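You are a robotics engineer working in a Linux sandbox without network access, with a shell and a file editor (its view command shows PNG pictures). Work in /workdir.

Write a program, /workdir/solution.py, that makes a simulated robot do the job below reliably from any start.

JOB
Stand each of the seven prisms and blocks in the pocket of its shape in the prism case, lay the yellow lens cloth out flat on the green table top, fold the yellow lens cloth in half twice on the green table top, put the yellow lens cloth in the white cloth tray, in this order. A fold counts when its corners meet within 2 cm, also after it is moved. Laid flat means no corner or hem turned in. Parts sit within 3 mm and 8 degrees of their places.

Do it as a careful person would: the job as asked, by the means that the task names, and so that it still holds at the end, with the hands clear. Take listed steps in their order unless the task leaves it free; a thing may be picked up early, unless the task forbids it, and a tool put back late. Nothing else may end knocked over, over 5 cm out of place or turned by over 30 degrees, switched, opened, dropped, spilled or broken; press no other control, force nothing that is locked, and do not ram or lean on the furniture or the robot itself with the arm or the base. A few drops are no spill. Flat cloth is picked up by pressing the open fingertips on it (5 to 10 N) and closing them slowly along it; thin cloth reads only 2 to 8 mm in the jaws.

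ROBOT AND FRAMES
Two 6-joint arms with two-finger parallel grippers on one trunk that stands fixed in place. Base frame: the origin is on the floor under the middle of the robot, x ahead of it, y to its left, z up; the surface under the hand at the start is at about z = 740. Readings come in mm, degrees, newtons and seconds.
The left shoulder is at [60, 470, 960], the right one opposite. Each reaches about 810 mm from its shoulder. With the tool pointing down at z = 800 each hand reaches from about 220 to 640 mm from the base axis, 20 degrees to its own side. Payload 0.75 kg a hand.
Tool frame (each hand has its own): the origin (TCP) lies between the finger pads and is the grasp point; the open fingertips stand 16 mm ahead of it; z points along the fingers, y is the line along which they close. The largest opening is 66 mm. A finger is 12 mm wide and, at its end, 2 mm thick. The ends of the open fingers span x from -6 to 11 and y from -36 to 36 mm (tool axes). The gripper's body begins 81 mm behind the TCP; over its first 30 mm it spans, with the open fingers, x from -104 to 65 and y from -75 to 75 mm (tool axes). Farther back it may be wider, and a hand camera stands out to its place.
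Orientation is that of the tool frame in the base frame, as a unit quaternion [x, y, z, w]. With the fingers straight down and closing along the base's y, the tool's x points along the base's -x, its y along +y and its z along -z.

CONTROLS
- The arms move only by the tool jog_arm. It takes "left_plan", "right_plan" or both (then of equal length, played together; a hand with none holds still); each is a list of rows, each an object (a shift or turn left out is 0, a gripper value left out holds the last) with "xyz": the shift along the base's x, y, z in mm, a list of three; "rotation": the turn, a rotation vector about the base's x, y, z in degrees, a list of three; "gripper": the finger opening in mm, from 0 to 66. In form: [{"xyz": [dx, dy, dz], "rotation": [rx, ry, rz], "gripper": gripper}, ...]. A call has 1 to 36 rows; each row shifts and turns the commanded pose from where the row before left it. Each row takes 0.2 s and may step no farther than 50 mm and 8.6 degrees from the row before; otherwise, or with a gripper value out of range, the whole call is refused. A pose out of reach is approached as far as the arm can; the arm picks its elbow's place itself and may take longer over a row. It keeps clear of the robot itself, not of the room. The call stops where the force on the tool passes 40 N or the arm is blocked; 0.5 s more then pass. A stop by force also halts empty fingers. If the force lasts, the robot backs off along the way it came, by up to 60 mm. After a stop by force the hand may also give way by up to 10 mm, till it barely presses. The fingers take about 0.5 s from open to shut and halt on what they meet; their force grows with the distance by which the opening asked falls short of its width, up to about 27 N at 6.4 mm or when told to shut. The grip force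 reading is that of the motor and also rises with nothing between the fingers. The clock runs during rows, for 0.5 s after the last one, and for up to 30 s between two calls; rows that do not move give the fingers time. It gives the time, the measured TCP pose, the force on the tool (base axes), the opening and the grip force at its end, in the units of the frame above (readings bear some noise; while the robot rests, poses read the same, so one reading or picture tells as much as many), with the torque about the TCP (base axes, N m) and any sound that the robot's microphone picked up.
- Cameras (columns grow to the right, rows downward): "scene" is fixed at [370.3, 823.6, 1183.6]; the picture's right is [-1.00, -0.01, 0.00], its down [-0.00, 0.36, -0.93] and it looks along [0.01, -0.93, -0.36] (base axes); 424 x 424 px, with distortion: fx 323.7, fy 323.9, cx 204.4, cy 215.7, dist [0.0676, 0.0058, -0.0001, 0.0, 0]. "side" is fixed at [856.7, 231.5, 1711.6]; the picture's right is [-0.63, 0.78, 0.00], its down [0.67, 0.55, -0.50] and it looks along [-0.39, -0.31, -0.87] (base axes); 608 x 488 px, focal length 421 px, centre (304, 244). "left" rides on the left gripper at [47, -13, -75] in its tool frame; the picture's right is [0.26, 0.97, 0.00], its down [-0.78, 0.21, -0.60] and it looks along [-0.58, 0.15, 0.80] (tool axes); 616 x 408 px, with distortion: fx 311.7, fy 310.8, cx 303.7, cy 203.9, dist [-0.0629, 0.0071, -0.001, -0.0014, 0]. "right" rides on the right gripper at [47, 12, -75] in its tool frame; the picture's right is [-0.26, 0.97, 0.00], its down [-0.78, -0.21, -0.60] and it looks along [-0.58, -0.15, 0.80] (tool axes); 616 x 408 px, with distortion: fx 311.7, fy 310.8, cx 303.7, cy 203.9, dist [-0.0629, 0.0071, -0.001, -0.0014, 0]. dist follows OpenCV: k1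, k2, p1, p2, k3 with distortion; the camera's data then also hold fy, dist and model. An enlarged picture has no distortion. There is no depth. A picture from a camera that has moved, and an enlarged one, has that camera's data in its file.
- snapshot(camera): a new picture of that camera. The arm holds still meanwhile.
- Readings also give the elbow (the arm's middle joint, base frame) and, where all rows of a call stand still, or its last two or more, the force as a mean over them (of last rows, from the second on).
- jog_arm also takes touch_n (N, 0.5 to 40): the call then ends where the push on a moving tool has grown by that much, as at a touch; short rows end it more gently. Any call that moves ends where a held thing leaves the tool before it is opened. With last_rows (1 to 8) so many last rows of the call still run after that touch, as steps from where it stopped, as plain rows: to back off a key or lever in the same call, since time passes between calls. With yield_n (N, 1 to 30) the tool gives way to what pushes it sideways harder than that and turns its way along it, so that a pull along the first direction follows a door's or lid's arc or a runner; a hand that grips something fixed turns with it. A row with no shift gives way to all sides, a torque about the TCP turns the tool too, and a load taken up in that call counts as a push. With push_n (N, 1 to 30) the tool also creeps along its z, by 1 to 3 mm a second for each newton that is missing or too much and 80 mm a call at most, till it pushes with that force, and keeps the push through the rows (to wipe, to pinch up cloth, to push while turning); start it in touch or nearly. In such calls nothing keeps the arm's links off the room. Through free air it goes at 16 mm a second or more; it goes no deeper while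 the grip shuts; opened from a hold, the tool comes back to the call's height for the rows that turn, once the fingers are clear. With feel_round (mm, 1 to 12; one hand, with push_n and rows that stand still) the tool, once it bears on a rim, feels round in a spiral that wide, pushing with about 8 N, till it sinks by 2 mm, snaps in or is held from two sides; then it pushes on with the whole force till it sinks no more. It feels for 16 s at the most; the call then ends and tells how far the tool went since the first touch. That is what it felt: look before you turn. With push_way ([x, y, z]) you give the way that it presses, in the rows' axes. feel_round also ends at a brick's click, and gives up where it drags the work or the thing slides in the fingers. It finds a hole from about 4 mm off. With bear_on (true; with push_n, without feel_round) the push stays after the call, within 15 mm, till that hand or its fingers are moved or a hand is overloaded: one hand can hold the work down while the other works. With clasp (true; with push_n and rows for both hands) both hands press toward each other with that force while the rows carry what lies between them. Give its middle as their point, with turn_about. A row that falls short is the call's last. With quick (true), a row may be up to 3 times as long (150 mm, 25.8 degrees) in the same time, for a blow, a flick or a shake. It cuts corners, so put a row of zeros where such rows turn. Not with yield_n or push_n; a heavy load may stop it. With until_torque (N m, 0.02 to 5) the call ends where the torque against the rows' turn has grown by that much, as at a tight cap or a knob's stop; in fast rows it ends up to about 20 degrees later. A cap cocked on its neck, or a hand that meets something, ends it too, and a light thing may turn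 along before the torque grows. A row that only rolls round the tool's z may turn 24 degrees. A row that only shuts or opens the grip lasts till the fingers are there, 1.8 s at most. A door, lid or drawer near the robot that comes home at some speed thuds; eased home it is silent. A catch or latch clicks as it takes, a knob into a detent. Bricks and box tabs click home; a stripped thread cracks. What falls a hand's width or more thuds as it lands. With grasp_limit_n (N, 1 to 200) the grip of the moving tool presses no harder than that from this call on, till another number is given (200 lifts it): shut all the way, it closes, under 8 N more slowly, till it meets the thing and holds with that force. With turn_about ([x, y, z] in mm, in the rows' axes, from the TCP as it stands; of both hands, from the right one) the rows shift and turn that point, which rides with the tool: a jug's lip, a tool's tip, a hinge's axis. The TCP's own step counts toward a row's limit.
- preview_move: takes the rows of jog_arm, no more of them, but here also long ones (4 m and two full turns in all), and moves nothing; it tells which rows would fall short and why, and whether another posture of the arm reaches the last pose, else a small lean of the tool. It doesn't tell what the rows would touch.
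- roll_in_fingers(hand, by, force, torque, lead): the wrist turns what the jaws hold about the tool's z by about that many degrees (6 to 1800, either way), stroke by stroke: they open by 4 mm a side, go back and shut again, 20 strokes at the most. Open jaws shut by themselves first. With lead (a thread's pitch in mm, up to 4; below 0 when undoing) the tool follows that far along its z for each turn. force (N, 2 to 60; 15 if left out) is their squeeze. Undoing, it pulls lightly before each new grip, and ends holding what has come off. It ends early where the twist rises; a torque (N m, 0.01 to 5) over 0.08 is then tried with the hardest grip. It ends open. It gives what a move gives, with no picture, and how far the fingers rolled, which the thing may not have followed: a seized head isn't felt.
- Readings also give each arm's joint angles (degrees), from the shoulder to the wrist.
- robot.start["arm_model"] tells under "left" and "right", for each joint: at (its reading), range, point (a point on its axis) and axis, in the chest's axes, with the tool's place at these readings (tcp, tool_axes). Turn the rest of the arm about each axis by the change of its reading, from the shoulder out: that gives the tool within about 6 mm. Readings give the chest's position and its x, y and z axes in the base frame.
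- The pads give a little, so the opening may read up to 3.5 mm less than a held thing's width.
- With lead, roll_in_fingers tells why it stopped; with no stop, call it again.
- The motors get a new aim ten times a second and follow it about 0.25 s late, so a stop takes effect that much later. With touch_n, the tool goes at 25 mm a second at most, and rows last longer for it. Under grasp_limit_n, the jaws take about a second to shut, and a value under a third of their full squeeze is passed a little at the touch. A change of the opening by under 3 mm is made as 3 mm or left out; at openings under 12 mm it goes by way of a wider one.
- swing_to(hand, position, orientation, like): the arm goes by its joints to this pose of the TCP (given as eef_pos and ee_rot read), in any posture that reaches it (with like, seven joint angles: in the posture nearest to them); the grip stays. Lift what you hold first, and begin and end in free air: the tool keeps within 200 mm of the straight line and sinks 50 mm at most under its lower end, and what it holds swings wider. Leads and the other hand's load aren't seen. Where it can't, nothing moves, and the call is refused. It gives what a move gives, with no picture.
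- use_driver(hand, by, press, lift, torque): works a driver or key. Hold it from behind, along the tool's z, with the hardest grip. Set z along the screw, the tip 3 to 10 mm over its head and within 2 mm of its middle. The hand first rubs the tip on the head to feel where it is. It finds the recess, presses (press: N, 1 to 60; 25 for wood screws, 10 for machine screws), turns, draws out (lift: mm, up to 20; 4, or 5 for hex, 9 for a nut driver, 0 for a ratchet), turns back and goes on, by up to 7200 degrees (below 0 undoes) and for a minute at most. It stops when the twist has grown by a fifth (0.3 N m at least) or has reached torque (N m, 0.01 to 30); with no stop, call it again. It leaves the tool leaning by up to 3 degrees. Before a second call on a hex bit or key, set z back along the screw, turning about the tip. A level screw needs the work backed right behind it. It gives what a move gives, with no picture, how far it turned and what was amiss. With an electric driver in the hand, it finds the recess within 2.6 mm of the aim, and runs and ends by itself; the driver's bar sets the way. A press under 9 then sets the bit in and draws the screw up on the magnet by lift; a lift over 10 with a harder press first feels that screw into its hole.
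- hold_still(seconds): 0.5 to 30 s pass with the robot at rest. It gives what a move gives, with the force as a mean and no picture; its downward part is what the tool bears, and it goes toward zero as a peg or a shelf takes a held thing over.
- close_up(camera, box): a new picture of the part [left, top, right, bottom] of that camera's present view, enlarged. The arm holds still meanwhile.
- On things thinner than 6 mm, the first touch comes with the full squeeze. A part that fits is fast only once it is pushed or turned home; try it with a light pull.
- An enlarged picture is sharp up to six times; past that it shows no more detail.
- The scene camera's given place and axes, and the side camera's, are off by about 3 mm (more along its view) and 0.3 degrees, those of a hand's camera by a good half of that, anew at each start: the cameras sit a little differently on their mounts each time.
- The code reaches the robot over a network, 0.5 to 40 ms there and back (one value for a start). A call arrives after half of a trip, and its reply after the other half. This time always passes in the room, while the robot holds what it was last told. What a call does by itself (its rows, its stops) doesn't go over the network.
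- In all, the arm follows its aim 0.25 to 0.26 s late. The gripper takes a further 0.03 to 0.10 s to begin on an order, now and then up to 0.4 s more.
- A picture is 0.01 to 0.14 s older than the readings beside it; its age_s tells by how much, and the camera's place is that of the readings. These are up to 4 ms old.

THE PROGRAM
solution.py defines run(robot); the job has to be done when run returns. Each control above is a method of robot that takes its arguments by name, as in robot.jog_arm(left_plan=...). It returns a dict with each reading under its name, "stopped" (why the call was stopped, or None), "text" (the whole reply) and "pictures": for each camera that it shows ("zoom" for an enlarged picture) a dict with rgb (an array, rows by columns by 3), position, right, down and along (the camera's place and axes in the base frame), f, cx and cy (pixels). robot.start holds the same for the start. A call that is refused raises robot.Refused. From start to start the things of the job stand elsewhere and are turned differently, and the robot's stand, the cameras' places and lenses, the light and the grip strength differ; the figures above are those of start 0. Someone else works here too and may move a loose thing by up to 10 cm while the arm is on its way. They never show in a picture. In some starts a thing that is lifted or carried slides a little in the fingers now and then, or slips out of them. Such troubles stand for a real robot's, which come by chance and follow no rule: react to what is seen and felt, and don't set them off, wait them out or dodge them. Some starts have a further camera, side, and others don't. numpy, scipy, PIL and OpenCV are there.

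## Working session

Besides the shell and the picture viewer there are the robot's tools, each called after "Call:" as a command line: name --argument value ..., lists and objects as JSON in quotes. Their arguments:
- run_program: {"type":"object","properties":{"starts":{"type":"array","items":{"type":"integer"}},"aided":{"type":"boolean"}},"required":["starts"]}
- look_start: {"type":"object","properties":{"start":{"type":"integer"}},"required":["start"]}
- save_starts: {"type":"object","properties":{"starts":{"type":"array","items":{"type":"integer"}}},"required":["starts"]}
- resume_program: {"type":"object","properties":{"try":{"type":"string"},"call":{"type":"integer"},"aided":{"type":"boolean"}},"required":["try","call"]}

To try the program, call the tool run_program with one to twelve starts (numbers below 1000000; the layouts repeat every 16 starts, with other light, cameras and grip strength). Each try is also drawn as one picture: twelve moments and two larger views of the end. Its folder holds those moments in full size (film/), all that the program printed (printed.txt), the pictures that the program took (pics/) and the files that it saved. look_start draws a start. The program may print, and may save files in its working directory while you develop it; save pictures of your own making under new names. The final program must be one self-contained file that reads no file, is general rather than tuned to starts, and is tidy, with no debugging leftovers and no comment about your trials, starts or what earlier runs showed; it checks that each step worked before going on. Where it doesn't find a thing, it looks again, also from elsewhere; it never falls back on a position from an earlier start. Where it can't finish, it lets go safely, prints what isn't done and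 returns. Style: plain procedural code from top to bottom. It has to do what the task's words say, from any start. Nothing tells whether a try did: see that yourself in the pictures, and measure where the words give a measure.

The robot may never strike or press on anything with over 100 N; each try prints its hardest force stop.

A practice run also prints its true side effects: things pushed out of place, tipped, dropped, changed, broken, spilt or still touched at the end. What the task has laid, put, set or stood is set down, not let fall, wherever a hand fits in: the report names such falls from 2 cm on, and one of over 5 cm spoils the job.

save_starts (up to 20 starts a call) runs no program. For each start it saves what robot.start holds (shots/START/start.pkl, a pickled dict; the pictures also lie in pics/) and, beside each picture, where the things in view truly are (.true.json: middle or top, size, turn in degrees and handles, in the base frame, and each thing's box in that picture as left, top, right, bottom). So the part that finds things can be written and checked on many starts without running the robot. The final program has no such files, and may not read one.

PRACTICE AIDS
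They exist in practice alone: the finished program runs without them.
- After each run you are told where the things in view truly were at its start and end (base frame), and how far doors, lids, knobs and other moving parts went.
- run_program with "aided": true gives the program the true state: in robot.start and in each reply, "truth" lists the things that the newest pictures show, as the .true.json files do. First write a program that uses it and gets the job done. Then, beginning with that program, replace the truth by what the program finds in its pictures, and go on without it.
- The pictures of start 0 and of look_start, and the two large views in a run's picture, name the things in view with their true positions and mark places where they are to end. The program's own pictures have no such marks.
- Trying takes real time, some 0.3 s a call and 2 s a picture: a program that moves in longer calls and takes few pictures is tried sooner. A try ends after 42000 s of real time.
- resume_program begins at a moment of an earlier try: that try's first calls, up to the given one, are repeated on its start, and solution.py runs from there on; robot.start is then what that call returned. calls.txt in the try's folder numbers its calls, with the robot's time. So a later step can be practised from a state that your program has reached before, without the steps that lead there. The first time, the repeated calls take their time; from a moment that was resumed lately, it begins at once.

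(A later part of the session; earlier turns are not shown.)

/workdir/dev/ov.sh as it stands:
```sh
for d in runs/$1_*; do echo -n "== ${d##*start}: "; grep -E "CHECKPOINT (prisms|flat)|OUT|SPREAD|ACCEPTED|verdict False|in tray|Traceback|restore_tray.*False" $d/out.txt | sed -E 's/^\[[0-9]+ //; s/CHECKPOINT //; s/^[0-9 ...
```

Call:
run_program --starts '[154,155,156,157,158,159,160,161,162,163,164,165]' --aided true

```text
start 154: the program ran to its end; ended at 2758 s after 1402 calls; force stops 2, the hardest at 55 N; side effects: none; picture: runs/119_start154/film.png
truly, at the start (base frame, mm): prism case middle [564.0, 441.0, 749.0], turned -11.0 degrees; triangular prism middle [309.0, 318.0, 761.0], turned -66.0 degrees; half round block middle [307.0, 475.0, 761.0], turned -99.0 degrees; right angle prism middle [371.0, 484.0, 761.0], turned -81.0 degrees; oblong block middle [302.0, 396.0, 761.0], turned -11.0 degrees; round rod lens middle [354.0, 380.0, 761.0], turned -103.0 degrees; splitter cube middle [364.0, 427.0, 761.0], turned -71.0 degrees; trapezoid prism middle [489.0, 299.0, 755.0], turned -176.0 degrees; yellow lens cloth middle [583.0, -275.0, 758.0], its own corners [[530.0, -202.0, 741.0], [605.0, -255.0, 740.0], [648.0, -397.0, 741.0], [555.0, -252.0, 778.0]], 20% lying open; green table top top [635.0, 350.0, 740.0], turned -90.0 degrees; white cloth tray inside top [370.0, -211.0, 743.0], turned -83.0 degrees; white cloth tray middle [370.0, -211.0, 752.0], turned -83.0 degrees; black pad middle [334.0, 400.0, 743.0], turned -91.0 degrees
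truly, at the end (base frame, mm): prism case middle [564.0, 441.0, 749.0], turned -11.0 degrees; triangular prism middle [309.0, 318.0, 761.0], turned -66.0 degrees; half round block middle [307.0, 475.0, 761.0], turned -99.0 degrees; right angle prism middle [371.0, 484.0, 761.0], turned -81.0 degrees; oblong block middle [302.0, 396.0, 761.0], turned -11.0 degrees; round rod lens middle [354.0, 380.0, 761.0], turned -103.0 degrees; splitter cube middle [364.0, 427.0, 761.0], turned -71.0 degrees; trapezoid prism middle [489.0, 299.0, 755.0], turned -176.0 degrees; yellow lens cloth middle [528.0, -47.0, 745.0], its own corners [[558.0, -134.0, 741.0], [553.0, -128.0, 741.0], [564.0, -136.0, 754.0], [571.0, -125.0, 748.0]], 26% lying open; green table top top [635.0, 350.0, 740.0], turned -90.0 degrees; white cloth tray inside top [369.0, -204.0, 743.0], turned -83.0 degrees; black pad middle [334.0, 400.0, 743.0], turned -91.0 degrees; white cloth tray middle [369.0, -204.0, 752.0], turned -83.0 degrees
Not done: folding the cloth twice with its corners meeting
Not done: putting the cloth in the tray

start 155: the program ran to its end; ended at 2634 s after 1300 calls; force stops 0; side effects: none; picture: runs/119_start155/film.png
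truly, at the start (base frame, mm): prism case middle [568.0, 323.0, 749.0], turned -115.0 degrees; triangular prism middle [319.0, 260.0, 757.0], turned 97.0 degrees; half round block middle [307.0, 475.0, 761.0], turned -98.0 degrees; right angle prism middle [367.0, 510.0, 761.0], turned 63.0 degrees; oblong block middle [303.0, 395.0, 761.0], turned -10.0 degrees; round rod lens middle [379.0, 250.0, 753.0], turned 177.0 degrees; splitter cube middle [365.0, 428.0, 761.0], turned -70.0 degrees; trapezoid prism middle [415.0, 336.0, 755.0], turned 85.0 degrees; yellow lens cloth middle [562.0, -284.0, 757.0], its own corners [[526.0, -193.0, 741.0], [595.0, -265.0, 741.0], [653.0, -408.0, 741.0], [544.0, -254.0, 787.0]], 21% lying open; green table top top [635.0, 350.0, 740.0], turned -90.0 degrees; white cloth tray inside top [387.0, -244.0, 743.0], turned -76.0 degrees; white cloth tray middle [387.0, -244.0, 752.0], turned -76.0 degrees; black pad middle [335.0, 400.0, 743.0], turned -90.0 degrees
truly, at the end (base frame, mm): prism case middle [568.0, 323.0, 749.0], turned -115.0 degrees; triangular prism middle [319.0, 260.0, 757.0], turned 97.0 degrees; half round block middle [307.0, 475.0, 761.0], turned -98.0 degrees; right angle prism middle [367.0, 510.0, 761.0], turned 63.0 degrees; oblong block middle [303.0, 395.0, 761.0], turned -10.0 degrees; round rod lens middle [379.0, 250.0, 753.0], turned 177.0 degrees; splitter cube middle [365.0, 428.0, 761.0], turned -70.0 degrees; trapezoid prism middle [415.0, 336.0, 755.0], turned 85.0 degrees; yellow lens cloth middle [538.0, -98.0, 744.0], its own corners [[613.0, -143.0, 744.0], [601.0, -149.0, 744.0], [612.0, -157.0, 741.0], [610.0, -145.0, 741.0]], 27% lying open; green table top top [635.0, 350.0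, 740.0], turned -90.0 degrees; white cloth tray inside top [375.0, -239.0, 743.0], turned -75.0 degrees; black pad middle [335.0, 400.0, 743.0], turned -90.0 degrees; white cloth tray middle [375.0, -239.0, 752.0], turned -75.0 degrees
Not done: folding the cloth twice with its corners meeting
Not done: putting the cloth in the tray

start 156: the program ran to its end; ended at 3009 s after 1539 calls; force stops 3, the hardest at 54 N; side effects: none; picture: runs/119_start156/film.png
truly, at the start (base frame, mm): prism case middle [587.0, 369.0, 749.0], turned -179.0 degrees; triangular prism middle [310.0, 313.0, 761.0], turned -63.0 degrees; half round block middle [300.0, 470.0, 761.0], turned -96.0 degrees; right angle prism middle [359.0, 538.0, 758.0], turned 113.0 degrees; oblong block middle [295.0, 407.0, 761.0], turned -81.0 degrees; round rod lens middle [365.0, 305.0, 761.0], turned -88.0 degrees; splitter cube middle [360.0, 425.0, 761.0], turned -68.0 degrees; trapezoid prism middle [361.0, 363.0, 761.0], turned -100.0 degrees; yellow lens cloth middle [609.0, -305.0, 758.0], its own corners [[552.0, -225.0, 741.0], [629.0, -269.0, 741.0], [699.0, -425.0, 741.0], [553.0, -307.0, 763.0]], 22% lying open; green table top top [635.0, 350.0, 740.0], turned -90.0 degrees; white cloth tray inside top [359.0, -247.0, 743.0], turned -84.0 degrees; white cloth tray middle [359.0, -247.0, 752.0], turned -84.0 degrees; black pad middle [331.0, 396.0, 743.0], turned -88.0 degrees
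truly, at the end (base frame, mm): prism case middle [587.0, 369.0, 749.0], turned -179.0 degrees; triangular prism middle [310.0, 313.0, 761.0], turned -63.0 degrees; half round block middle [300.0, 470.0, 761.0], turned -96.0 degrees; right angle prism middle [359.0, 538.0, 758.0], turned 113.0 degrees; oblong block middle [295.0, 407.0, 761.0], turned -81.0 degrees; round rod lens middle [365.0, 305.0, 761.0], turned -88.0 degrees; splitter cube middle [360.0, 425.0, 761.0], turned -68.0 degrees; trapezoid prism middle [361.0, 363.0, 761.0], turned -100.0 degrees; yellow lens cloth middle [467.0, -70.0, 746.0], its own corners [[513.0, -147.0, 741.0], [453.0, -29.0, 746.0], [529.0, -166.0, 741.0], [512.0, -154.0, 741.0]], 26% lying open; green table top top [635.0, 350.0, 740.0], turned -90.0 degrees; white cloth tray inside top [357.0, -242.0, 743.0], turned -85.0 degrees; black pad middle [331.0, 396.0, 743.0], turned -88.0 degrees; white cloth tray middle [357.0, -242.0, 752.0], turned -85.0 degrees
Not done: folding the cloth twice with its corners meeting
Not done: putting the cloth in the tray

start 157: the program ran to its end; ended at 3323 s after 1630 calls; force stops 0; side effects: none; picture: runs/119_start157/film.png
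truly, at the start (base frame, mm): prism case middle [589.0, 407.0, 749.0], turned 28.0 degrees; triangular prism middle [302.0, 316.0, 761.0], turned -66.0 degrees; half round block middle [298.0, 473.0, 761.0], turned -99.0 degrees; right angle prism middle [359.0, 509.0, 761.0], turned -39.0 degrees; oblong block middle [294.0, 393.0, 761.0], turned -11.0 degrees; round rod lens middle [385.0, 257.0, 758.0], turned -56.0 degrees; splitter cube middle [365.0, 435.0, 761.0], turned -95.0 degrees; trapezoid prism middle [375.0, 337.0, 761.0], turned -167.0 degrees; yellow lens cloth middle [611.0, -298.0, 755.0], its own corners [[575.0, -217.0, 741.0], [640.0, -278.0, 741.0], [683.0, -424.0, 741.0], [572.0, -355.0, 741.0]], 22% lying open; green table top top [635.0, 350.0, 740.0], turned -90.0 degrees; white cloth tray inside top [368.0, -220.0, 743.0], turned -85.0 degrees; black pad middle [326.0, 398.0, 743.0], turned -91.0 degrees; white cloth tray middle [368.0, -220.0, 752.0], turned -85.0 degrees
truly, at the end (base frame, mm): prism case middle [589.0, 407.0, 749.0], turned 28.0 degrees; triangular prism middle [302.0, 316.0, 761.0], turned -66.0 degrees; half round block middle [298.0, 473.0, 761.0], turned -99.0 degrees; right angle prism middle [359.0, 509.0, 761.0], turned -39.0 degrees; oblong block middle [294.0, 393.0, 761.0], turned -11.0 degrees; round rod lens middle [385.0, 257.0, 758.0], turned -56.0 degrees; splitter cube middle [365.0, 435.0, 761.0], turned -95.0 degrees; trapezoid prism middle [375.0, 337.0, 761.0], turned -167.0 degrees; yellow lens cloth middle [531.0, -69.0, 744.0], its own corners [[546.0, -159.0, 753.0], [549.0, -159.0, 741.0], [543.0, -156.0, 758.0], [555.0, -151.0, 759.0]], 26% lying open; green table top top [635.0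, 350.0, 740.0], turned -90.0 degrees; white cloth tray inside top [370.0, -216.0, 743.0], turned -85.0 degrees; black pad middle [326.0, 398.0, 743.0], turned -91.0 degrees; white cloth tray middle [370.0, -216.0, 752.0], turned -85.0 degrees
Not done: folding the cloth twice with its corners meeting
Not done: putting the cloth in the tray

start 158: the program ran to its end; ended at 2636 s after 1296 calls; force stops 0; side effects: none; picture: runs/119_start158/film.png
truly, at the start (base frame, mm): prism case middle [533.0, 256.0, 749.0], turned -65.0 degrees; triangular prism middle [250.0, 103.0, 749.0], turned 161.0 degrees; half round block middle [281.0, 357.0, 761.0], turned -74.0 degrees; right angle prism middle [346.0, 351.0, 761.0], turned -27.0 degrees; oblong block middle [253.0, 245.0, 761.0], turned -10.0 degrees; round rod lens middle [319.0, 104.0, 755.0], turned -153.0 degrees; splitter cube middle [361.0, 260.0, 758.0], turned -177.0 degrees; trapezoid prism middle [332.0, 203.0, 761.0], turned 172.0 degrees; yellow lens cloth middle [538.0, -396.0, 760.0], its own corners [[531.0, -311.0, 741.0], [566.0, -400.0, 744.0], [564.0, -526.0, 741.0], [509.0, -399.0, 760.0]], 19% lying open; green table top top [585.0, 200.0, 740.0], turned -90.0 degrees; white cloth tray inside top [339.0, -387.0, 743.0], turned -101.0 degrees; black pad middle [285.0, 250.0, 743.0], turned -90.0 degrees; white cloth tray middle [339.0, -387.0, 752.0], turned -101.0 degrees
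truly, at the end (base frame, mm): prism case middle [533.0, 256.0, 749.0], turned -65.0 degrees; triangular prism middle [250.0, 103.0, 749.0], turned 161.0 degrees; half round block middle [281.0, 357.0, 761.0], turned -74.0 degrees; right angle prism middle [346.0, 351.0, 761.0], turned -27.0 degrees; oblong block middle [253.0, 245.0, 761.0], turned -10.0 degrees; round rod lens middle [319.0, 104.0, 755.0], turned -153.0 degrees; splitter cube middle [361.0, 260.0, 758.0], turned -177.0 degrees; trapezoid prism middle [332.0, 203.0, 761.0], turned 172.0 degrees; yellow lens cloth middle [370.0, -392.0, 747.0], its own corners [[322.0, -308.0, 749.0], [329.0, -306.0, 745.0], [340.0, -312.0, 761.0], [322.0, -316.0, 757.0]], 26% lying open; green table top top [585.0, 200.0, 740.0], turned -90.0 degrees; white cloth tray inside top [366.0, -389.0, 743.0], turned -105.0 degrees; white cloth tray middle [366.0, -389.0, 752.0], turned -105.0 degrees; black pad middle [285.0, 250.0, 743.0], turned -90.0 degrees; blue t-shirt middle [537.0, 772.0, 784.0], its own corners (two of the hem, then the upper outer ends) [[443.0, 764.0, 743.0], [548.0, 791.0, 742.0], [457.0, 643.0, 752.0], [468.0, 832.0, 741.0]], the middle of its top edge [648.0, 740.0, 745.0], 12% lying open
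Not done: folding the cloth twice with its corners meeting
Not done: putting the cloth in the tray

start 159: the program ran to its end; ended at 2892 s after 1453 calls; force stops 0; side effects: none; picture: runs/119_start159/film.png
truly, at the start (base frame, mm): prism case middle [567.0, 135.0, 749.0], turned 54.0 degrees; triangular prism middle [310.0, 92.0, 761.0], turned -5.0 degrees; half round block middle [298.0, 269.0, 761.0], turned -97.0 degrees; right angle prism middle [362.0, 280.0, 761.0], turned -79.0 degrees; oblong block middle [292.0, 347.0, 751.0], turned -97.0 degrees; round rod lens middle [388.0, 43.0, 753.0], turned 1.0 degrees; splitter cube middle [412.0, 233.0, 752.0], turned 103.0 degrees; trapezoid prism middle [358.0, 161.0, 761.0], turned -101.0 degrees; yellow lens cloth middle [588.0, -404.0, 755.0], its own corners [[531.0, -339.0, 741.0], [600.0, -397.0, 741.0], [668.0, -513.0, 741.0], [558.0, -409.0, 772.0]], 20% lying open; green table top top [635.0, 150.0, 740.0], turned -90.0 degrees; white cloth tray inside top [393.0, -432.0, 743.0], turned -97.0 degrees; black pad middle [328.0, 195.0, 743.0], turned -89.0 degrees; white cloth tray middle [393.0, -432.0, 752.0], turned -97.0 degrees
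truly, at the end (base frame, mm): prism case middle [567.0, 135.0, 749.0], turned 54.0 degrees; triangular prism middle [310.0, 92.0, 761.0], turned -5.0 degrees; half round block middle [298.0, 269.0, 761.0], turned -97.0 degrees; right angle prism middle [362.0, 280.0, 761.0], turned -79.0 degrees; oblong block middle [292.0, 347.0, 751.0], turned -97.0 degrees; round rod lens middle [388.0, 43.0, 753.0], turned 1.0 degrees; splitter cube middle [412.0, 233.0, 752.0], turned 103.0 degrees; trapezoid prism middle [358.0, 161.0, 761.0], turned -101.0 degrees; yellow lens cloth middle [419.0, -182.0, 743.0], its own corners [[278.0, -42.0, 751.0], [520.0, -62.0, 752.0], [568.0, -325.0, 747.0], [286.0, -310.0, 741.0]], 90% lying open; green table top top [635.0, 150.0, 740.0], turned -90.0 degrees; white cloth tray inside top [406.0, -428.0, 743.0], turned -96.0 degrees; white cloth tray middle [406.0, -428.0, 752.0], turned -96.0 degrees; black pad middle [328.0, 195.0, 743.0], turned -89.0 degrees; blue t-shirt middle [587.0, 722.0, 784.0], its own corners (two of the hem, then the upper outer ends) [[493.0, 714.0, 743.0], [598.0, 741.0, 742.0], [507.0, 593.0, 752.0], [518.0, 782.0, 741.0]], the middle of its top edge [698.0, 690.0, 745.0], 12% lying open
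Not done: laying the cloth out flat
Not done: folding the cloth twice with its corners meeting
Not done: putting the cloth in the tray

start 160: the program ran to its end; ended at 3359 s after 1651 calls; force stops 2, the hardest at 59 N; side effects: none; picture: runs/119_start160/film.png
truly, at the start (base frame, mm): prism case middle [592.0, 110.0, 749.0], turned -123.0 degrees; triangular prism middle [319.0, 67.0, 759.0], turned 80.0 degrees; half round block middle [307.0, 275.0, 761.0], turned -98.0 degrees; right angle prism middle [370.0, 285.0, 761.0], turned -80.0 degrees; oblong block middle [303.0, 195.0, 761.0], turned -10.0 degrees; round rod lens middle [398.0, 50.0, 753.0], turned 7.0 degrees; splitter cube middle [365.0, 228.0, 761.0], turned -70.0 degrees; trapezoid prism middle [421.0, 179.0, 755.0], turned -93.0 degrees; yellow lens cloth middle [595.0, -417.0, 765.0], its own corners [[605.0, -320.0, 741.0], [604.0, -425.0, 740.0], [601.0, -554.0, 741.0], [546.0, -415.0, 761.0]], 20% lying open; green table top top [635.0, 150.0, 740.0], turned -90.0 degrees; white cloth tray inside top [376.0, -453.0, 743.0], turned -86.0 degrees; black pad middle [335.0, 200.0, 743.0], turned -90.0 degrees; white cloth tray middle [376.0, -453.0, 752.0], turned -86.0 degrees
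truly, at the end (base frame, mm): prism case middle [597.0, 116.0, 749.0], turned -122.0 degrees; triangular prism middle [319.0, 67.0, 759.0], turned 80.0 degrees; half round block middle [307.0, 275.0, 761.0], turned -98.0 degrees; right angle prism middle [370.0, 285.0, 761.0], turned -80.0 degrees; oblong block middle [303.0, 195.0, 761.0], turned -10.0 degrees; round rod lens middle [398.0, 50.0, 753.0], turned 7.0 degrees; splitter cube middle [365.0, 228.0, 761.0], turned -70.0 degrees; trapezoid prism middle [421.0, 179.0, 755.0], turned -93.0 degrees; yellow lens cloth middle [494.0, -130.0, 744.0], its own corners [[577.0, -178.0, 743.0], [564.0, -148.0, 744.0], [573.0, -184.0, 748.0], [571.0, -182.0, 748.0]], 27% lying open; green table top top [635.0, 150.0, 740.0], turned -90.0 degrees; white cloth tray inside top [378.0, -441.0, 743.0], turned -84.0 degrees; white cloth tray middle [378.0, -441.0, 752.0], turned -84.0 degrees; black pad middle [335.0, 200.0, 743.0], turned -90.0 degrees; blue t-shirt middle [587.0, 722.0, 784.0], its own corners (two of the hem, then the upper outer ends) [[493.0, 714.0, 743.0], [598.0, 741.0, 742.0], [507.0, 593.0, 752.0], [518.0, 782.0, 741.0]], the middle of its top edge [698.0, 690.0, 745.0], 12% lying open
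Not done: folding the cloth twice with its corners meeting
Not done: putting the cloth in the tray

start 161: the program ran to its end; ended at 2716 s after 1390 calls; force stops 0; side effects: none; picture: runs/119_start161/film.png
truly, at the start (base frame, mm): prism case middle [589.0, 359.0, 749.0], turned -54.0 degrees; triangular prism middle [312.0, 317.0, 761.0], turned -65.0 degrees; half round block middle [307.0, 475.0, 761.0], turned -98.0 degrees; right angle prism middle [387.0, 527.0, 761.0], turned 12.0 degrees; oblong block middle [303.0, 395.0, 761.0], turned -10.0 degrees; round rod lens middle [398.0, 250.0, 755.0], turned 97.0 degrees; splitter cube middle [365.0, 428.0, 761.0], turned -70.0 degrees; trapezoid prism middle [383.0, 337.0, 761.0], turned 130.0 degrees; yellow lens cloth middle [562.0, -253.0, 755.0], its own corners [[566.0, -176.0, 741.0], [595.0, -231.0, 742.0], [619.0, -382.0, 741.0], [512.0, -257.0, 745.0]], 23% lying open; green table top top [635.0, 350.0, 740.0], turned -90.0 degrees; white cloth tray inside top [383.0, -244.0, 743.0], turned -106.0 degrees; black pad middle [335.0, 400.0, 743.0], turned -90.0 degrees; white cloth tray middle [383.0, -244.0, 752.0], turned -106.0 degrees
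truly, at the end (base frame, mm): prism case middle [589.0, 359.0, 749.0], turned -54.0 degrees; triangular prism middle [312.0, 317.0, 761.0], turned -65.0 degrees; half round block middle [307.0, 475.0, 761.0], turned -98.0 degrees; right angle prism middle [387.0, 527.0, 761.0], turned 12.0 degrees; oblong block middle [303.0, 395.0, 761.0], turned -10.0 degrees; round rod lens middle [398.0, 250.0, 755.0], turned 97.0 degrees; splitter cube middle [365.0, 428.0, 761.0], turned -70.0 degrees; trapezoid prism middle [383.0, 337.0, 761.0], turned 130.0 degrees; yellow lens cloth middle [396.0, -243.0, 747.0], its own corners [[356.0, -156.0, 745.0], [348.0, -160.0, 745.0], [352.0, -157.0, 755.0], [349.0, -169.0, 752.0]], 26% lying open; green table top top [635.0, 350.0, 740.0], turned -90.0 degrees; white cloth tray inside top [396.0, -240.0, 743.0], turned -107.0 degrees; black pad middle [335.0, 400.0, 743.0], turned -90.0 degrees; white cloth tray middle [396.0, -240.0, 752.0], turned -107.0 degrees

start 162: the program ran to its end; ended at 2695 s after 1341 calls; force stops 1, the hardest at 57 N; side effects: none; picture: runs/119_start162/film.png
truly, at the start (base frame, mm): prism case middle [595.0, 148.0, 749.0], turned 59.0 degrees; triangular prism middle [310.0, 96.0, 761.0], turned 166.0 degrees; half round block middle [312.0, 303.0, 761.0], turned 87.0 degrees; right angle prism middle [392.0, 304.0, 761.0], turned 145.0 degrees; oblong block middle [308.0, 196.0, 761.0], turned -10.0 degrees; round rod lens middle [400.0, 104.0, 761.0], turned -106.0 degrees; splitter cube middle [359.0, 234.0, 761.0], turned 96.0 degrees; trapezoid prism middle [388.0, 161.0, 761.0], turned 113.0 degrees; yellow lens cloth middle [555.0, -416.0,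 763.0], its own corners [[520.0, -325.0, 741.0], [560.0, -422.0, 740.0], [642.0, -512.0, 741.0], [488.0, -449.0, 762.0]], 21% lying open; green table top top [635.0, 150.0, 740.0], turned -90.0 degrees; white cloth tray inside top [369.0, -392.0, 743.0], turned -79.0 degrees; white cloth tray middle [369.0, -392.0, 752.0], turned -79.0 degrees; black pad middle [340.0, 201.0, 743.0], turned -90.0 degrees
truly, at the end (base frame, mm): prism case middle [596.0, 149.0, 749.0], turned 59.0 degrees; triangular prism middle [310.0, 96.0, 761.0], turned 166.0 degrees; half round block middle [312.0, 303.0, 761.0], turned 87.0 degrees; right angle prism middle [392.0, 304.0, 761.0], turned 145.0 degrees; oblong block middle [308.0, 196.0, 761.0], turned -10.0 degrees; round rod lens middle [400.0, 104.0, 761.0], turned -106.0 degrees; splitter cube middle [359.0, 234.0, 761.0], turned 96.0 degrees; trapezoid prism middle [388.0, 161.0, 761.0], turned 113.0 degrees; yellow lens cloth middle [519.0, -119.0, 744.0], its own corners [[597.0, -164.0, 741.0], [596.0, -168.0, 741.0], [598.0, -176.0, 746.0], [594.0, -163.0, 741.0]], 26% lying open; green table top top [635.0, 150.0, 740.0], turned -90.0 degrees; white cloth tray inside top [369.0, -387.0, 743.0], turned -80.0 degrees; white cloth tray middle [369.0, -387.0, 752.0], turned -80.0 degrees; black pad middle [340.0, 201.0, 743.0], turned -90.0 degrees
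Not done: folding the cloth twice with its corners meeting
Not done: putting the cloth in the tray

start 163: the program ran to its end; ended at 2658 s after 1288 calls; force stops 0; side effects: none; picture: runs/119_start163/film.png
truly, at the start (base frame, mm): prism case middle [593.0, 361.0, 749.0], turned 171.0 degrees; triangular prism middle [308.0, 332.0, 761.0], turned -164.0 degrees; half round block middle [307.0, 475.0, 761.0], turned -98.0 degrees; right angle prism middle [384.0, 513.0, 761.0], turned -52.0 degrees; oblong block middle [303.0, 395.0, 761.0], turned -10.0 degrees; round rod lens middle [385.0, 339.0, 761.0], turned 2.0 degrees; splitter cube middle [365.0, 428.0, 761.0], turned -70.0 degrees; trapezoid prism middle [410.0, 398.0, 757.0], turned -96.0 degrees; yellow lens cloth middle [576.0, -271.0, 758.0], its own corners [[520.0, -188.0, 741.0], [578.0, -225.0, 741.0], [642.0, -384.0, 741.0], [526.0, -318.0, 741.0]], 24% lying open; green table top top [635.0, 350.0, 740.0], turned -90.0 degrees; white cloth tray inside top [384.0, -163.0, 743.0], turned -104.0 degrees; white cloth tray middle [384.0, -163.0, 752.0], turned -104.0 degrees; black pad middle [335.0, 400.0, 743.0], turned -90.0 degrees
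truly, at the end (base frame, mm): prism case middle [593.0, 361.0, 749.0], turned 171.0 degrees; triangular prism middle [308.0, 332.0, 761.0], turned -164.0 degrees; half round block middle [307.0, 475.0, 761.0], turned -98.0 degrees; right angle prism middle [384.0, 513.0, 761.0], turned -52.0 degrees; oblong block middle [303.0, 395.0, 761.0], turned -10.0 degrees; round rod lens middle [385.0, 339.0, 761.0], turned 2.0 degrees; splitter cube middle [365.0, 428.0, 761.0], turned -70.0 degrees; trapezoid prism middle [410.0, 398.0, 757.0], turned -96.0 degrees; yellow lens cloth middle [550.0, -25.0, 745.0], its own corners [[590.0, -96.0, 741.0], [578.0, -115.0, 750.0], [556.0, -105.0, 748.0], [573.0, -111.0, 754.0]], 27% lying open; green table top top [635.0, 350.0, 740.0], turned -90.0 degrees; white cloth tray inside top [399.0, -158.0, 743.0], turned -105.0 degrees; black pad middle [335.0, 400.0, 743.0], turned -90.0 degrees; white cloth tray middle [399.0, -158.0, 752.0], turned -105.0 degrees
Not done: folding the cloth twice with its corners meeting
Not done: putting the cloth in the tray

start 164: the program ran to its end; ended at 3030 s after 1504 calls; force stops 0; side effects: none; picture: runs/119_start164/film.png
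truly, at the start (base frame, mm): prism case middle [584.0, 200.0, 749.0], turned -50.0 degrees; triangular prism middle [313.0, 132.0, 761.0], turned -165.0 degrees; half round block middle [294.0, 276.0, 761.0], turned -88.0 degrees; right angle prism middle [357.0, 328.0, 761.0], turned -38.0 degrees; oblong block middle [303.0, 211.0, 761.0], turned -8.0 degrees; round rod lens middle [381.0, 122.0, 761.0], turned -80.0 degrees; splitter cube middle [359.0, 240.0, 761.0], turned -60.0 degrees; trapezoid prism middle [370.0, 178.0, 761.0], turned -92.0 degrees; yellow lens cloth middle [596.0, -466.0, 757.0], its own corners [[605.0, -364.0, 743.0], [602.0, -464.0, 741.0], [629.0, -601.0, 741.0], [539.0, -517.0, 753.0]], 22% lying open; green table top top [635.0, 150.0, 740.0], turned -90.0 degrees; white cloth tray inside top [385.0, -420.0, 743.0], turned -83.0 degrees; black pad middle [334.0, 207.0, 743.0], turned -80.0 degrees; white cloth tray middle [385.0, -420.0, 752.0], turned -83.0 degrees
truly, at the end (base frame, mm): prism case middle [584.0, 200.0, 749.0], turned -50.0 degrees; triangular prism middle [319.0, 126.0, 761.0], turned -163.0 degrees; half round block middle [295.0, 270.0, 761.0], turned -87.0 degrees; right angle prism middle [357.0, 324.0, 761.0], turned -37.0 degrees; oblong block middle [307.0, 205.0, 761.0], turned -6.0 degrees; round rod lens middle [385.0, 119.0, 761.0], turned -79.0 degrees; splitter cube middle [362.0, 235.0, 761.0], turned -59.0 degrees; trapezoid prism middle [374.0, 174.0, 761.0], turned -91.0 degrees; yellow lens cloth middle [522.0, -93.0, 745.0], its own corners [[578.0, -166.0, 742.0], [575.0, -152.0, 741.0], [567.0, -158.0, 761.0], [581.0, -149.0, 759.0]], 27% lying open; green table top top [635.0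, 150.0, 740.0], turned -90.0 degrees; white cloth tray inside top [385.0, -414.0, 743.0], turned -84.0 degrees; white cloth tray middle [385.0, -414.0, 752.0], turned -84.0 degrees; black pad middle [338.0, 202.0, 743.0], turned -79.0 degrees; blue t-shirt middle [587.0, 722.0, 784.0], its own corners (two of the hem, then the upper outer ends) [[493.0, 714.0, 743.0], [598.0, 741.0, 742.0], [507.0, 593.0, 752.0], [518.0, 782.0, 741.0]], the middle of its top edge [698.0, 690.0, 745.0], 12% lying open
Not done: folding the cloth twice with its corners meeting
Not done: putting the cloth in the tray

start 165: the program ran to its end; ended at 2961 s after 1503 calls; force stops 0; side effects: none; picture: runs/119_start165/film.png
truly, at the start (base frame, mm): prism case middle [575.0, 342.0, 749.0], turned 96.0 degrees; triangular prism middle [302.0, 299.0, 761.0], turned -60.0 degrees; half round block middle [307.0, 475.0, 761.0], turned -98.0 degrees; right angle prism middle [348.0, 543.0, 758.0], turned 105.0 degrees; oblong block middle [300.0, 366.0, 761.0], turned -161.0 degrees; round rod lens middle [375.0, 251.0, 753.0], turned -180.0 degrees; splitter cube middle [413.0, 430.0, 758.0], turned -81.0 degrees; trapezoid prism middle [366.0, 344.0, 761.0], turned -5.0 degrees; yellow lens cloth middle [595.0, -212.0, 760.0], its own corners [[570.0, -127.0, 741.0], [598.0, -208.0, 740.0], [661.0, -331.0, 741.0], [571.0, -242.0, 765.0]], 19% lying open; green table top top [635.0, 350.0, 740.0], turned -90.0 degrees; white cloth tray inside top [394.0, -195.0, 743.0], turned -98.0 degrees; black pad middle [335.0, 400.0, 743.0], turned -90.0 degrees; white cloth tray middle [394.0, -195.0, 752.0], turned -98.0 degrees
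truly, at the end (base frame, mm): prism case middle [575.0, 342.0, 749.0], turned 96.0 degrees; triangular prism middle [302.0, 299.0, 761.0], turned -60.0 degrees; half round block middle [307.0, 475.0, 761.0], turned -98.0 degrees; right angle prism middle [348.0, 543.0, 758.0], turned 105.0 degrees; oblong block middle [300.0, 366.0, 761.0], turned -161.0 degrees; round rod lens middle [375.0, 251.0, 753.0], turned -180.0 degrees; splitter cube middle [413.0, 430.0, 758.0], turned -81.0 degrees; trapezoid prism middle [366.0, 344.0, 761.0], turned -5.0 degrees; yellow lens cloth middle [436.0, -56.0, 748.0], its own corners [[310.0, -94.0, 748.0], [308.0, -90.0, 750.0], [553.0, -136.0, 741.0], [562.0, -107.0, 771.0]], 35% lying open; green table top top [635.0, 350.0, 740.0], turned -90.0 degrees; white cloth tray inside top [412.0, -191.0, 743.0], turned -99.0 degrees; black pad middle [335.0, 400.0, 743.0], turned -90.0 degrees; white cloth tray middle [412.0, -191.0, 752.0], turned -99.0 degrees
Not done: folding the cloth twice with its corners meeting
Not done: putting the cloth in the tray
```

```bash
cd /workdir; cp -r src src_v15; bash dev/ov.sh 119 | sed -E 's/ 40 \[([0-9]+)\.\] true [0-9/]+;(strip|packet|tray) 5 \[([0-9]+)\.\]/ [\1,\3]/g' | cut -c1-1100
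```

```text
== 154: 67s] prisms 37;330s] flat 164;strip [2,3] true 2/2;packet [8,8] true 8/8;594s] in tray 27.06;tray [11,10] true 9/9;600s] ACCEPTED;603s] OUT 1;884s] flat 461;strip [11,10] true 10/7;packet [23,23] true 21/17;1156s] verdict False true 20;1156s] OUT 1;1702s] flat 897;strip [1,1] true 19/19;1889s] verdict False true 28;1889s] OUT 1;2318s] flat 1187;strip [5,1] true 10/8;packet 40 [23.] true 20/17;packet 40 [23.] true 19/18;2728s] OUT 1;
== 155: 59s] prisms 37;503s] flat 257;strip [5,3] true 7/1;packet [16,17] true 22/18;packet 40 [26.] true 20/17;854s] OUT 1;994s] flat 499;strip [5,1] true 4/4;packet [20,20] true 22/13;packet [18,17] true 20/14;1333s] in tray 26.65;tray [25,24] true 23/18;1339s] OUT 1;1674s] flat 836;strip [8,6] true 8/5;packet [12,15] true 21/19;packet [11,15] true 16/13;2016s] in tray 18.23;tray [12,15] true 17/11;2022s] ACCEPTED;2025s] OUT 1;2331s] flat 1153;strip [5,4] true 6/3;packet [31,32] true 15/15;2608s] verdict False true 14;2608s] OUT 1;
== 156: 60s] prisms 37;293s] flat 144;strip [6,6] true 7/6;packet [21,22] true 21/21;packet 40 [5.] true 21/21;612s] in tray 9.00;tray [1,11] true 20/20;619s] ACCEPTED;621s] OUT 1;1206s] flat 597;strip [3,1] true 5/4;packet [41,27] true 19/16;packet [7,9] true 18/18;1523s] in tray -0.87;tray [24,30] true 17/15;1529s] OUT 1;1811s] flat 911;strip [19,6] true 7/6;strip [19,7] true 7/7;packet 40 [12.] true 12/8;2139s] in tray 23.00;tray [10,27] true 12/5;2145s] OUT 1;2588s] flat 1320;strip [14,12] true 14/8;strip [21,1] true 13/13;packet [1,1] true 25/25;packet [1,1] true 25/25;2984s] OUT 1;
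== 157: 65s] prisms 37;269s] flat 134;strip [28,7] true 13/7;strip [5,5] true 9/4;packet [17,13] true 17/9;packet [12,7] true 18/14;842s] in tray 24.26;tray [16,16] true 16/10;848s] ACCEPTED;851s] OUT 1;1791s] flat 877;strip [14,15] true 11/7;strip [10,9] true 12/8;2163s] verdict False true 64;2163s] OUT 1;2888s] flat 1412;strip [15,15] true 19/5;strip [13,13] true 18/6;packet [18,10] true 17/12;packet [24,23] true 19/13;3291s] OUT 1;
== 158: 78s] prisms 42;339s] flat 170;strip [14,47] true 19/19;strip [47,50] true 22/21;524s] OUT 1;760s] flat 384;strip [12,1] true 12/10;packet [29,20] true 18/16;packet 40 [27.] true 18/16;1165s] OUT 1;1747s] flat 857;strip [7,1] true 17/10;1972s] verdict False true 75;1972s] OUT 1;2321s] flat 1132;strip [11,9] true 12/10;packet 40 [11.] true 20/19;2606s] in tray 22.04;tray [27,28] true 22/19;2612s] OUT 1;
== 159: 68s] prisms 41;418s] flat 210;strip [1,7] true 6/6;packet [3,4] true 16/15;709s] in tray 25.00;tray [6,4] true 16/15;715s] ACCEPTED;718s] OUT 1;1126s] flat 578;strip [1,1] true 17/17;1550s] verdict False true 288;1550s] OUT 1;1707s] flat 846;strip [15,14] true 14/4;strip [15,13] true 15/4;packet [10,12] true 24/24;2057s] in tray 6.21;tray [10,8] true 20/19;2062s] ACCEPTED;2065s] OUT 1;2866s] OUT 0;
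== 160: 71s] prisms 41;418s] flat 213;strip [17,7] true 13/4;packet [8,7] true 10/7;720s] in tray 25.00;tray [10,9] true 9/9;726s] ACCEPTED;729s] OUT 1;1551s] flat 764;strip [25,10] true 11/9;strip [21,29] true 11/9;1747s] OUT 1;2022s] flat 984;strip [11,16] true 17/16;strip [18,18] true 17/16;2215s] OUT 1;2997s] flat 1465;strip [17,19] true 37/35;strip [14,17] true 34/32;packet [12,39] true 35/34;packet [11,43] true 37/37;3331s] OUT 1;
== 161: 60s] prisms 37;360s] flat 183;strip [4,3] true 5/1;packet [15,16] true 21/16;packet [22,15] true 23/16;691s] in tray 11.02;tray [14,16] true 26/20;698s] ACCEPTED;700s] OUT 1;968s] flat 496;strip [1,11] true 10/9;packet [13,18] true 20/19;packet [16,11] true 19/16;1306s] in tray 3.10;tray [22,21] true 19/18;1313s] OUT 1;1574s] flat 806;strip [11,11] true 15/5;packet [16,15] true 14/7;packet [17,18] true 13/9;1911s] in tray 22.64;tray [18,16] true 18/15;1918s] OUT 1;2375s] flat 1204;strip [9,10] true 11/11;packet [18,17] true 20/19;packet [17,17] true 16/16;2686s] in tray 25.02;tray [12,18] true 17/16;2693s] ACCEPTED;2693s] OUT 3;
== 162: 72s] prisms 41;342s] flat 173;strip [6,7] true 6/6;packet [30,39] true 28/23;packet [31,37] true 24/17;767s] OUT 1;1043s] flat 518;strip [1,1] true 9/9;1264s] verdict False true 28;1264s] OUT 1;1547s] flat 775;strip [13,9] true 4/2;packet [35,36] true 15/12;packet [33,9] true 17/13;1972s] OUT 1;2384s] flat 1180;strip [1,1] true 6/5;packet [1,1] true 11/10;packet [1,1] true 14/14;2668s] OUT 1;
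== 163: 60s] prisms 37;680s] flat 347;714s] verdict False true 27;714s] OUT 1;1274s] flat 635;strip [1,1] true 7/7;packet [35,20] true 33/30;packet 40 [27.] true 27/27;1542s] OUT 1;2353s] flat 1136;strip [16,2] true 22/20;2630s] verdict False true 38;2630s] OUT 1;
== 164: 76s] prisms 41;311s] flat 152;strip [9,4] true 8/6;packet [10,10] true 14/9;605s] in tray 23.29;tray [9,9] true 12/9;611s] ACCEPTED;614s] OUT 1;844s] flat 426;strip [6,3] true 7/1;packet [5,7] true 17/14;1122s] in tray 11.02;tray [16,13] true 16/13;1128s] ACCEPTED;1131s] OUT 1;1385s] flat 696;strip [23,22] true 10/8;strip [25,2] true 11/9;packet [11,21] true 24/21;packet [23,23] true 26/16;1732s] OUT 1;1927s] flat 965;strip [15,13] true 7/4;strip [17,17] true 7/4;packet [14,18] true 19/19;packet [12,12] true 20/20;2338s] in tray 12.30;tray [20,22] true 21/21;2344s] OUT 1;2586s] flat 1296;strip [27,2] true 10/9;strip [24,1] true 7/6;3006s] verdict False true 24;3006s] OUT 1;
== 165: 59s] prisms 37;320s] flat 159;strip [8,9] true 9/9;packet [10,9] true 17/13;600s] in tray 15.45;tray [17,16] true 17/12;607s] OUT 1;971s] flat 490;strip [7,7] true 6/6;packet [29,17] true 23/23;packet 40 [23.] true 26/26;1375s] OUT 1;1541s] flat 767;strip [11,1] true 22/22;packet [24,11] true 21/21;packet [10,9] true 24/24;1881s] in tray 22.87;tray [46,46] true 20/20;1887s] OUT 1;2162s] flat 1086;strip [6,1] true 9/9;packet [20,37] true 24/24;packet [23,32] true 23/23;2460s] OUT 1;2724s] flat 1378;strip [18,24] true 39/37;strip [19,27] true 42/40;2929s] OUT 1;
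```

```bash
cd /workdir && cat dev/al.py; cat dev/pv.py; sed -n 70,100p dev/cj.py | cut -c1-260; grep -E "RES (strip|fold2|stowed)|REL|let go|smoothed|under|before" runs/119_start154/out.txt | head -24 | cut -c1-220
```

```text
exec(open('/workdir/dev/off.py').read())
P=[]
for r in sorted(sum((glob.glob('/workdir/runs/%s*'%p) for p in sys.argv[1:]),[])):
    L=pickle.load(open(r+'/log.pkl','rb')); low=None; cur=None
    for v in L['views']:
        tag=v.get('result')
        if not tag: continue
        T=np.array(v['truth']['yellow lens cloth']['own_corners'])
        if tag=='brought' and pdist(T).min()>200:
            o=np.argsort(-T[:,0]); f=sorted(o[:2],key=lambda k:-T[k,1]); n=sorted(o[2:],key=lambda k:-T[k,1]); low=[f[0],n[0],n[1],f[1]]
        elif low and tag in('fold2','stowed') and pdist(T).max()<45:
            h=heading(T.mean(0)-np.array(v['truth']['yellow lens cloth']['centre'])); A=np.array([bearing(h+45),bearing(h-45),UP])
            P.append((tag,(T[low]-T[low[0]])@A.T,T[low,2]-740))
for tag in('fold2','stowed'):
    X=np.array([p for t,p,z in P if t==tag]); Z=np.array([z for t,p,z in P if t==tag]); print(tag,len(X)); print('median',np.median(X,0).round(1).tolist()); print('sd',X.std(0).round(1).tolist()); print(Z.round().astype(int).tolist())
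X=np.array([p for t,p,z in P if t=='fold2']); R=[]
for a,b,c,d in itertools.product(range(-2,7),range(-5,4),range(-9,2),range(-3,6)):
    S=np.array([[0,0,0],[b,a,0],[c-b,a+d,0],[c,d,0]]); D=np.array([pdist(x+S).max() for x in X]); R.append((np.mean(np.minimum(D,24)),np.mean(D<=20),np.mean(D<=17),a,b,c,d))
print([r for r in R if r[3:]==(0,0,0,0)])
for r in sorted(R)[:5]: print(np.round(r,2))
# collect all peek views into one pickle
import glob,pickle,sys,numpy as np
out=[]
for r in sorted(sum((glob.glob('/workdir/runs/%s*'%p) for p in sys.argv[1:]),[])):
    try: L=pickle.load(open(r+'/log.pkl','rb'))
    except Exception: continue
    for v in L['views']:
        if v.get('peek'):
            T=np.array(v['truth']['yellow lens cloth']['own_corners']); out.append(dict(v,truth=None,T=T[np.linalg.norm(T[:,:2]-v['peek'][4]['at'],axis=1)<90],run=r.split('/')[-1]))
pickle.dump(out,open('/workdir/dev/peeks.pkl','wb'))
from collections import Counter
print(Counter((v['run'][:3],v['peek'][0],v['peek'][2],v['peek'][3]) for v in out))
        for a in range(4):
            d=turn(2,-t['inward'])@(T[a]-lifted(t['at'],741))
            if np.linalg.norm(d)<70: s+=' %d:%+d %+d z%d'%(a,*d.round())
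    log('  REL',tag,s)
def low_view(p,h):
    o=[(p-back*bearing(h+e)+(38.-p[2]+740)*UP,h+e+ACROSS['right']*CAMYAW,lean,2*abs(e)+1.5*(110-back)) for back in (110.,90.,70.,50.) for e in (0,-12,12) for lean in (-15,0,15,30)]
    w=stances('right',[x for x in o if tip_pose(*x[:3])[0][0]>205.],66.)
    return w[0]['q'] if w else None
CAMYAW=10.
def peeks(tag,ks):
    if not ks: return
    outline,quad=see_quadrangle(); VIEWS[-1]['quad']=(tag,quad,outline)
    for k in ks:
        c=corner_of(outline,quad,k); p=pinch_point(c,12.)+4*UP
        if 'tray' in tag: p=p+3*UP
        step_aside(['left'])
        for off,tilt in ((0,8),(-45,55),(0,52),(45,55)):
            q=viewpoint('right',p,210.,sight_line(c['inward']+off,tilt),(300,120)) if tilt<10 else low_view(p,c['inward']+off)
            if q is not None and swing('right',q,TABLE_Z+45.,grip=66.):
                world['tag']='film:'+tag; look('right',box_corners(p+8*bearing(c['inward']),[36,36,5])); VIEWS[-1]['peek']=(tag,k,off,tilt,c,quad); world['tag']=None
        rel(tag,{'right':c})
[184 360s]   REL let go  |l 0:-6 -3 z3 3:-10 -8 z4 |r 1:+3 -12 z0 2:+14 -15 z12
[202 391s]   REL before skim  |r 1:+7 -5 z0 2:+14 -7 z6
[208 402s]   REL smoothed  |r 1:+11 -6 z0 2:+15 -6 z5
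[210 407s]   REL before sweep  |r 0:+9 -5 z3 3:+7 -7 z4
[218 420s]   REL before tread  |r 0:+8 -7 z3 3:+6 -8 z4
[224 441s]   REL smoothed  |r 0:-1 -8 z2 3:+0 -10 z2
[227 444s] RES strip max 287 ['2/1: +3 +3 +6', '3/0: +1 +2 +0']
[247 476s]   REL under  |r
[256 492s]   REL let go  |l |r 0:+4 -24 z1 1:+33 -28 z12 2:+5 -28 z8 3:+4 -27 z2
[259 497s]   REL before sweep  |r 0:+9 -9 z1 1:+38 -13 z12 2:+10 -13 z8 3:+9 -12 z2
[267 510s]   REL before tread  |r 0:+9 -9 z1 1:+22 -12 z17 2:+10 -13 z8 3:+9 -12 z1
[274 533s]   REL smoothed  |r 0:-3 -11 z1 1:+0 -9 z8 2:+0 -17 z6 3:-2 -13 z3
[280 538s] RES fold2 max 8 ['1/0: -3 +0 +7', '2/0: +2 +6 +5', '2/1: +5 +6 -2', '3/0: +1 +2 +2', '3/1: +4 +2 -5', '3/2: -1 -4 -3']
[311 595s] RES stowed max 9 ['1/0: +6 +0 +7', '2/0: -1 -6 +5', '2/1: -7 -6 -2', '3/0: +1 -2 +2', '3/1: -5 -2 -5', '3/2: +2 +4 -3']
[481 914s]   REL let go  |l 2:-36 -2 z6 3:-4 -3 z21 |r 0:+12 -17 z5 1:+8 -15 z0
[499 945s]   REL before skim  |r 0:+12 +1 z5 1:+7 -1 z0
[505 961s]   REL smoothed  |r 0:+21 +0 z5 1:+16 -2 z0
[507 965s]   REL before sweep  |r 2:+5 -7 z6 3:+37 -7 z20
[515 978s]   REL before tread  |r 2:+5 -6 z6 3:+14 -11 z11
[522 1001s]   REL smoothed  |r 2:+1 -7 z2 3:+6 -12 z9
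[525 1004s] RES strip max 287 ['1/0: -3 -4 -5', '3/2: +0 +7 +7']
[553 1049s]   REL under  |r
[558 1058s]   REL let go  |l |r 0:+6 -12 z27 1:+25 -10 z17 2:-1 -13 z-1 3:+3 -20 z0
[561 1065s]   REL before sweep  |r 0:+7 -7 z11 1:+31 +2 z13 2:+10 -4 z0 3:+15 -10 z3
```

```bash
cd /workdir && python3 dev/al.py 116 117 118 119 | cut -c1-400; python3 dev/pv.py 113 114 115 116 117 118 119 | cut -c1-1500; ls dev/*.py | tr '\n' ' ' | cut -c1-2500
```

```text
fold2 106
median [[0.0, 0.0, 0.0], [4.1, -1.8, 1.0], [3.3, 0.6, 3.5], [-0.3, 2.3, 9.0]]
sd [[0.0, 0.0, 0.0], [4.7, 5.9, 2.1], [9.4, 7.1, 4.6], [9.2, 7.4, 5.4]]
[[3, 5, 6, 10], [1, 2, 1, 10], [1, 1, 1, 22], [1, 1, 1, 13], [1, 1, 12, 17], [1, 1, 1, 3], [2, 3, 11, 6], [1, 2, 10, 18], [1, 1, 8, 5], [1, 3, 10, 3], [1, 1, 6, 15], [3, 4, 3, 13], [2, 3, 4, 5], [1, 2, 3, 7], [1, 10, 11, 15], [3, 3, 3, 9], [1, 2, 10, 6], [1, 3, 4, 10], [5, 4, 12, 13], [0, 2, 7, 2], [1, 3, 2, 16], [7, 6, 1, 6], [1, 3, 8, 18], [1, 1, 7, 8], [1, 3, 4, 12], [6, 5, 13, 15], [1, 2, 5, 1
stowed 54
median [[0.0, 0.0, 0.0], [2.3, -3.3, 1.0], [-0.3, -1.5, 4.0], [-5.5, -1.5, 8.5]]
sd [[0.0, 0.0, 0.0], [4.1, 3.5, 2.3], [7.9, 5.4, 4.3], [7.4, 6.0, 4.8]]
[[9, 10, 9, 14], [5, 7, 5, 11], [5, 5, 7, 18], [5, 5, 5, 6], [5, 8, 16, 9], [5, 7, 15, 22], [5, 5, 9, 18], [5, 6, 7, 11], [5, 14, 14, 19], [6, 6, 7, 9], [5, 6, 8, 14], [11, 10, 16, 17], [5, 8, 12, 23], [5, 5, 12, 11], [5, 7, 7, 13], [5, 6, 9, 17], [9, 9, 9, 16], [9, 8, 7, 21], [5, 9, 17, 20], [9, 7, 6, 14], [5, 5, 5, 6], [5, 5, 13, 19], [11, 18, 16, 23], [9, 14, 21, 20], [5, 6, 8, 9], [8, 9, 8, 14
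[(np.float64(18.069503242906176), np.float64(0.6226415094339622), np.float64(0.41509433962264153), 0, 0, 0, 0)]
[17.7   0.66  0.42  3.   -1.    0.   -2.  ]
[17.71  0.65  0.42  3.   -1.    0.   -3.  ]
[17.71  0.64  0.42  3.   -2.    0.   -2.  ]
[17.72  0.66  0.41  3.   -1.    1.   -2.  ]
[17.72  0.65  0.41  3.   -1.    1.   -3.  ]
Counter({('119', 'peek strip', 40, 52): 60, ('119', 'peek strip', 5, 52): 60, ('119', 'peek packet', 40, 52): 59, ('119', 'peek packet', 5, 52): 50, ('118', 'peek strip', 40, 52): 40, ('118', 'peek strip', 5, 52): 40, ('118', 'peek packet', 40, 52): 31, ('118', 'peek packet', 5, 52): 26, ('117', 'peek strip', 40, 52): 24, ('117', 'peek strip', 5, 52): 24, ('118', 'peek tray', 40, 52): 24, ('118', 'peek tray', 5, 52): 24, ('115', 'peek strip', 40, 52): 22, ('115', 'peek strip', 5, 52): 22, ('114', 'peek strip', 40, 52): 20, ('114', 'peek strip', 5, 52): 20, ('119', 'peek tray', 40, 52): 20, ('119', 'peek tray', 5, 52): 20, ('115', 'peek packet', 40, 52): 17, ('117', 'peek packet', 40, 52): 16, ('117', 'peek packet', 5, 52): 16, ('115', 'peek packet', 5, 52): 14, ('115', 'peek tray', 40, 52): 10, ('115', 'peek tray', 5, 52): 10, ('117', 'peek tray', 40, 52): 10, ('117', 'peek tray', 5, 52): 10, ('113', 'peek strip', 40, 52): 6, ('113', 'peek strip', 5, 52): 6, ('114', 'peek packet', 40, 52): 3, ('114', 'peek packet', 5, 52): 2, ('113', 'peek packet', 40, 52): 1, ('113', 'peek packet', 5, 52): 1, ('113', 'peek tray', 40, 52): 1, ('113', 'peek tray', 5, 52): 1, ('114', 'peek tray', 40, 52): 1, ('114', 'peek tray', 5, 52): 1})
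dev/_b42.py dev/_b50.py dev/_b57f.py dev/_b57s.py dev/_b58.py dev/_b59.py dev/_b61.py dev/_b64.py dev/_b65.py dev/_b69.py dev/_b73.py dev/_b77.py dev/_blob.py dev/_p.py dev/_t.py dev/al.py dev/blob.py dev/blobs.py dev/casefit.py dev/cc.py dev/cf.py dev/cj.py dev/cl.py dev/climb.py dev/cv.py dev/dry.py dev/e1.py dev/e10.py dev/e11.py dev/e12.py dev/e13.py dev/e2.py dev/e20.py dev/e21.py dev/e22.py dev/e23.py dev/e26.py dev/e27.py dev/e28.py dev/e29.py dev/e3.py dev/e30.py dev/e31.py dev/e32.py dev/e33.py dev/e34.py dev/e35.py dev/e4.py dev/e40.py dev/e41.py dev/e42.py dev/e43.py dev/e44.py dev/e45.py dev/e46.py dev/e47.py dev/e48.py dev/e49.py dev/e5.py dev/e50.py dev/e51.py dev/e52.py dev/e53.py dev/e54.py dev/e55.py dev/e56.py dev/e57.py dev/e58.py dev/e59.py dev/e6.py dev/e60.py dev/e61.py dev/e62.py dev/e63.py dev/e64.py dev/e65.py dev/e66.py dev/e67.py dev/e68.py dev/e69.py dev/e7.py dev/e70.py dev/e71.py dev/e72.py dev/e73.py dev/e74.py dev/e75.py dev/e76.py dev/e77.py dev/e78.py dev/e8.py dev/e80.py dev/e81.py dev/e82.py dev/e83.py dev/e84.py dev/e85.py dev/e86.py dev/e87.py dev/e88.py dev/e89.py dev/e9.py dev/ed.py dev/f1.py dev/f2.py dev/f3.py dev/f4.py dev/final.py dev/fine.py dev/fine2.py dev/fine3.py dev/fl.py dev/fm.py dev/fric.py dev/fric2.py dev/fric3.py dev/fric4.py dev/full.py dev/fx.py dev/fz.py dev/hooks.py dev/hv.py dev/kin.py dev/last.py dev/lay.py dev/lays.py dev/lib0.py dev/lib1.py dev/lr.py dev/lt2.py dev/map.py dev/mid.py dev/n1.py dev/n2.py dev/n3.py dev/names.py dev/nf.py dev/off.py dev/ov.py dev/pchk.py dev/pe.py dev/pick.py dev/pin.py dev/pk.py dev/pl.py dev/pv.py dev/q1.py dev/q2.py dev/q3.py dev/q4.py dev/rect.py dev/rv.py dev/sheet.py dev/so.py dev/sp.py dev/sp2.py dev/st.py dev/sv.py dev/t1.py dev/t10.py dev/t11.py dev/t12.py dev/t13.py dev/t14.py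 dev/t15.py dev/t16.py dev/t2.py dev/t3.py dev/t4.py dev/t5.py dev/t6.py dev/t7.py dev/t8.py dev/t9.py dev/t_a.py dev/t_cor.py dev/t_lay.py dev/t_mouth.py dev/t_open.py dev/t_side.py dev/t_vis.py dev/tips.py dev/tips2.py dev/tips3.py dev/tips4.py dev/top.py dev/top2.py dev/tp.py dev/tr_prism.py dev/trace.py dev/tt.py dev/tt2.py dev/tt3.py dev/tt4.py dev/tt5.py dev/tt6.py dev/tv.py dev/ws.py dev/zz.py 
```

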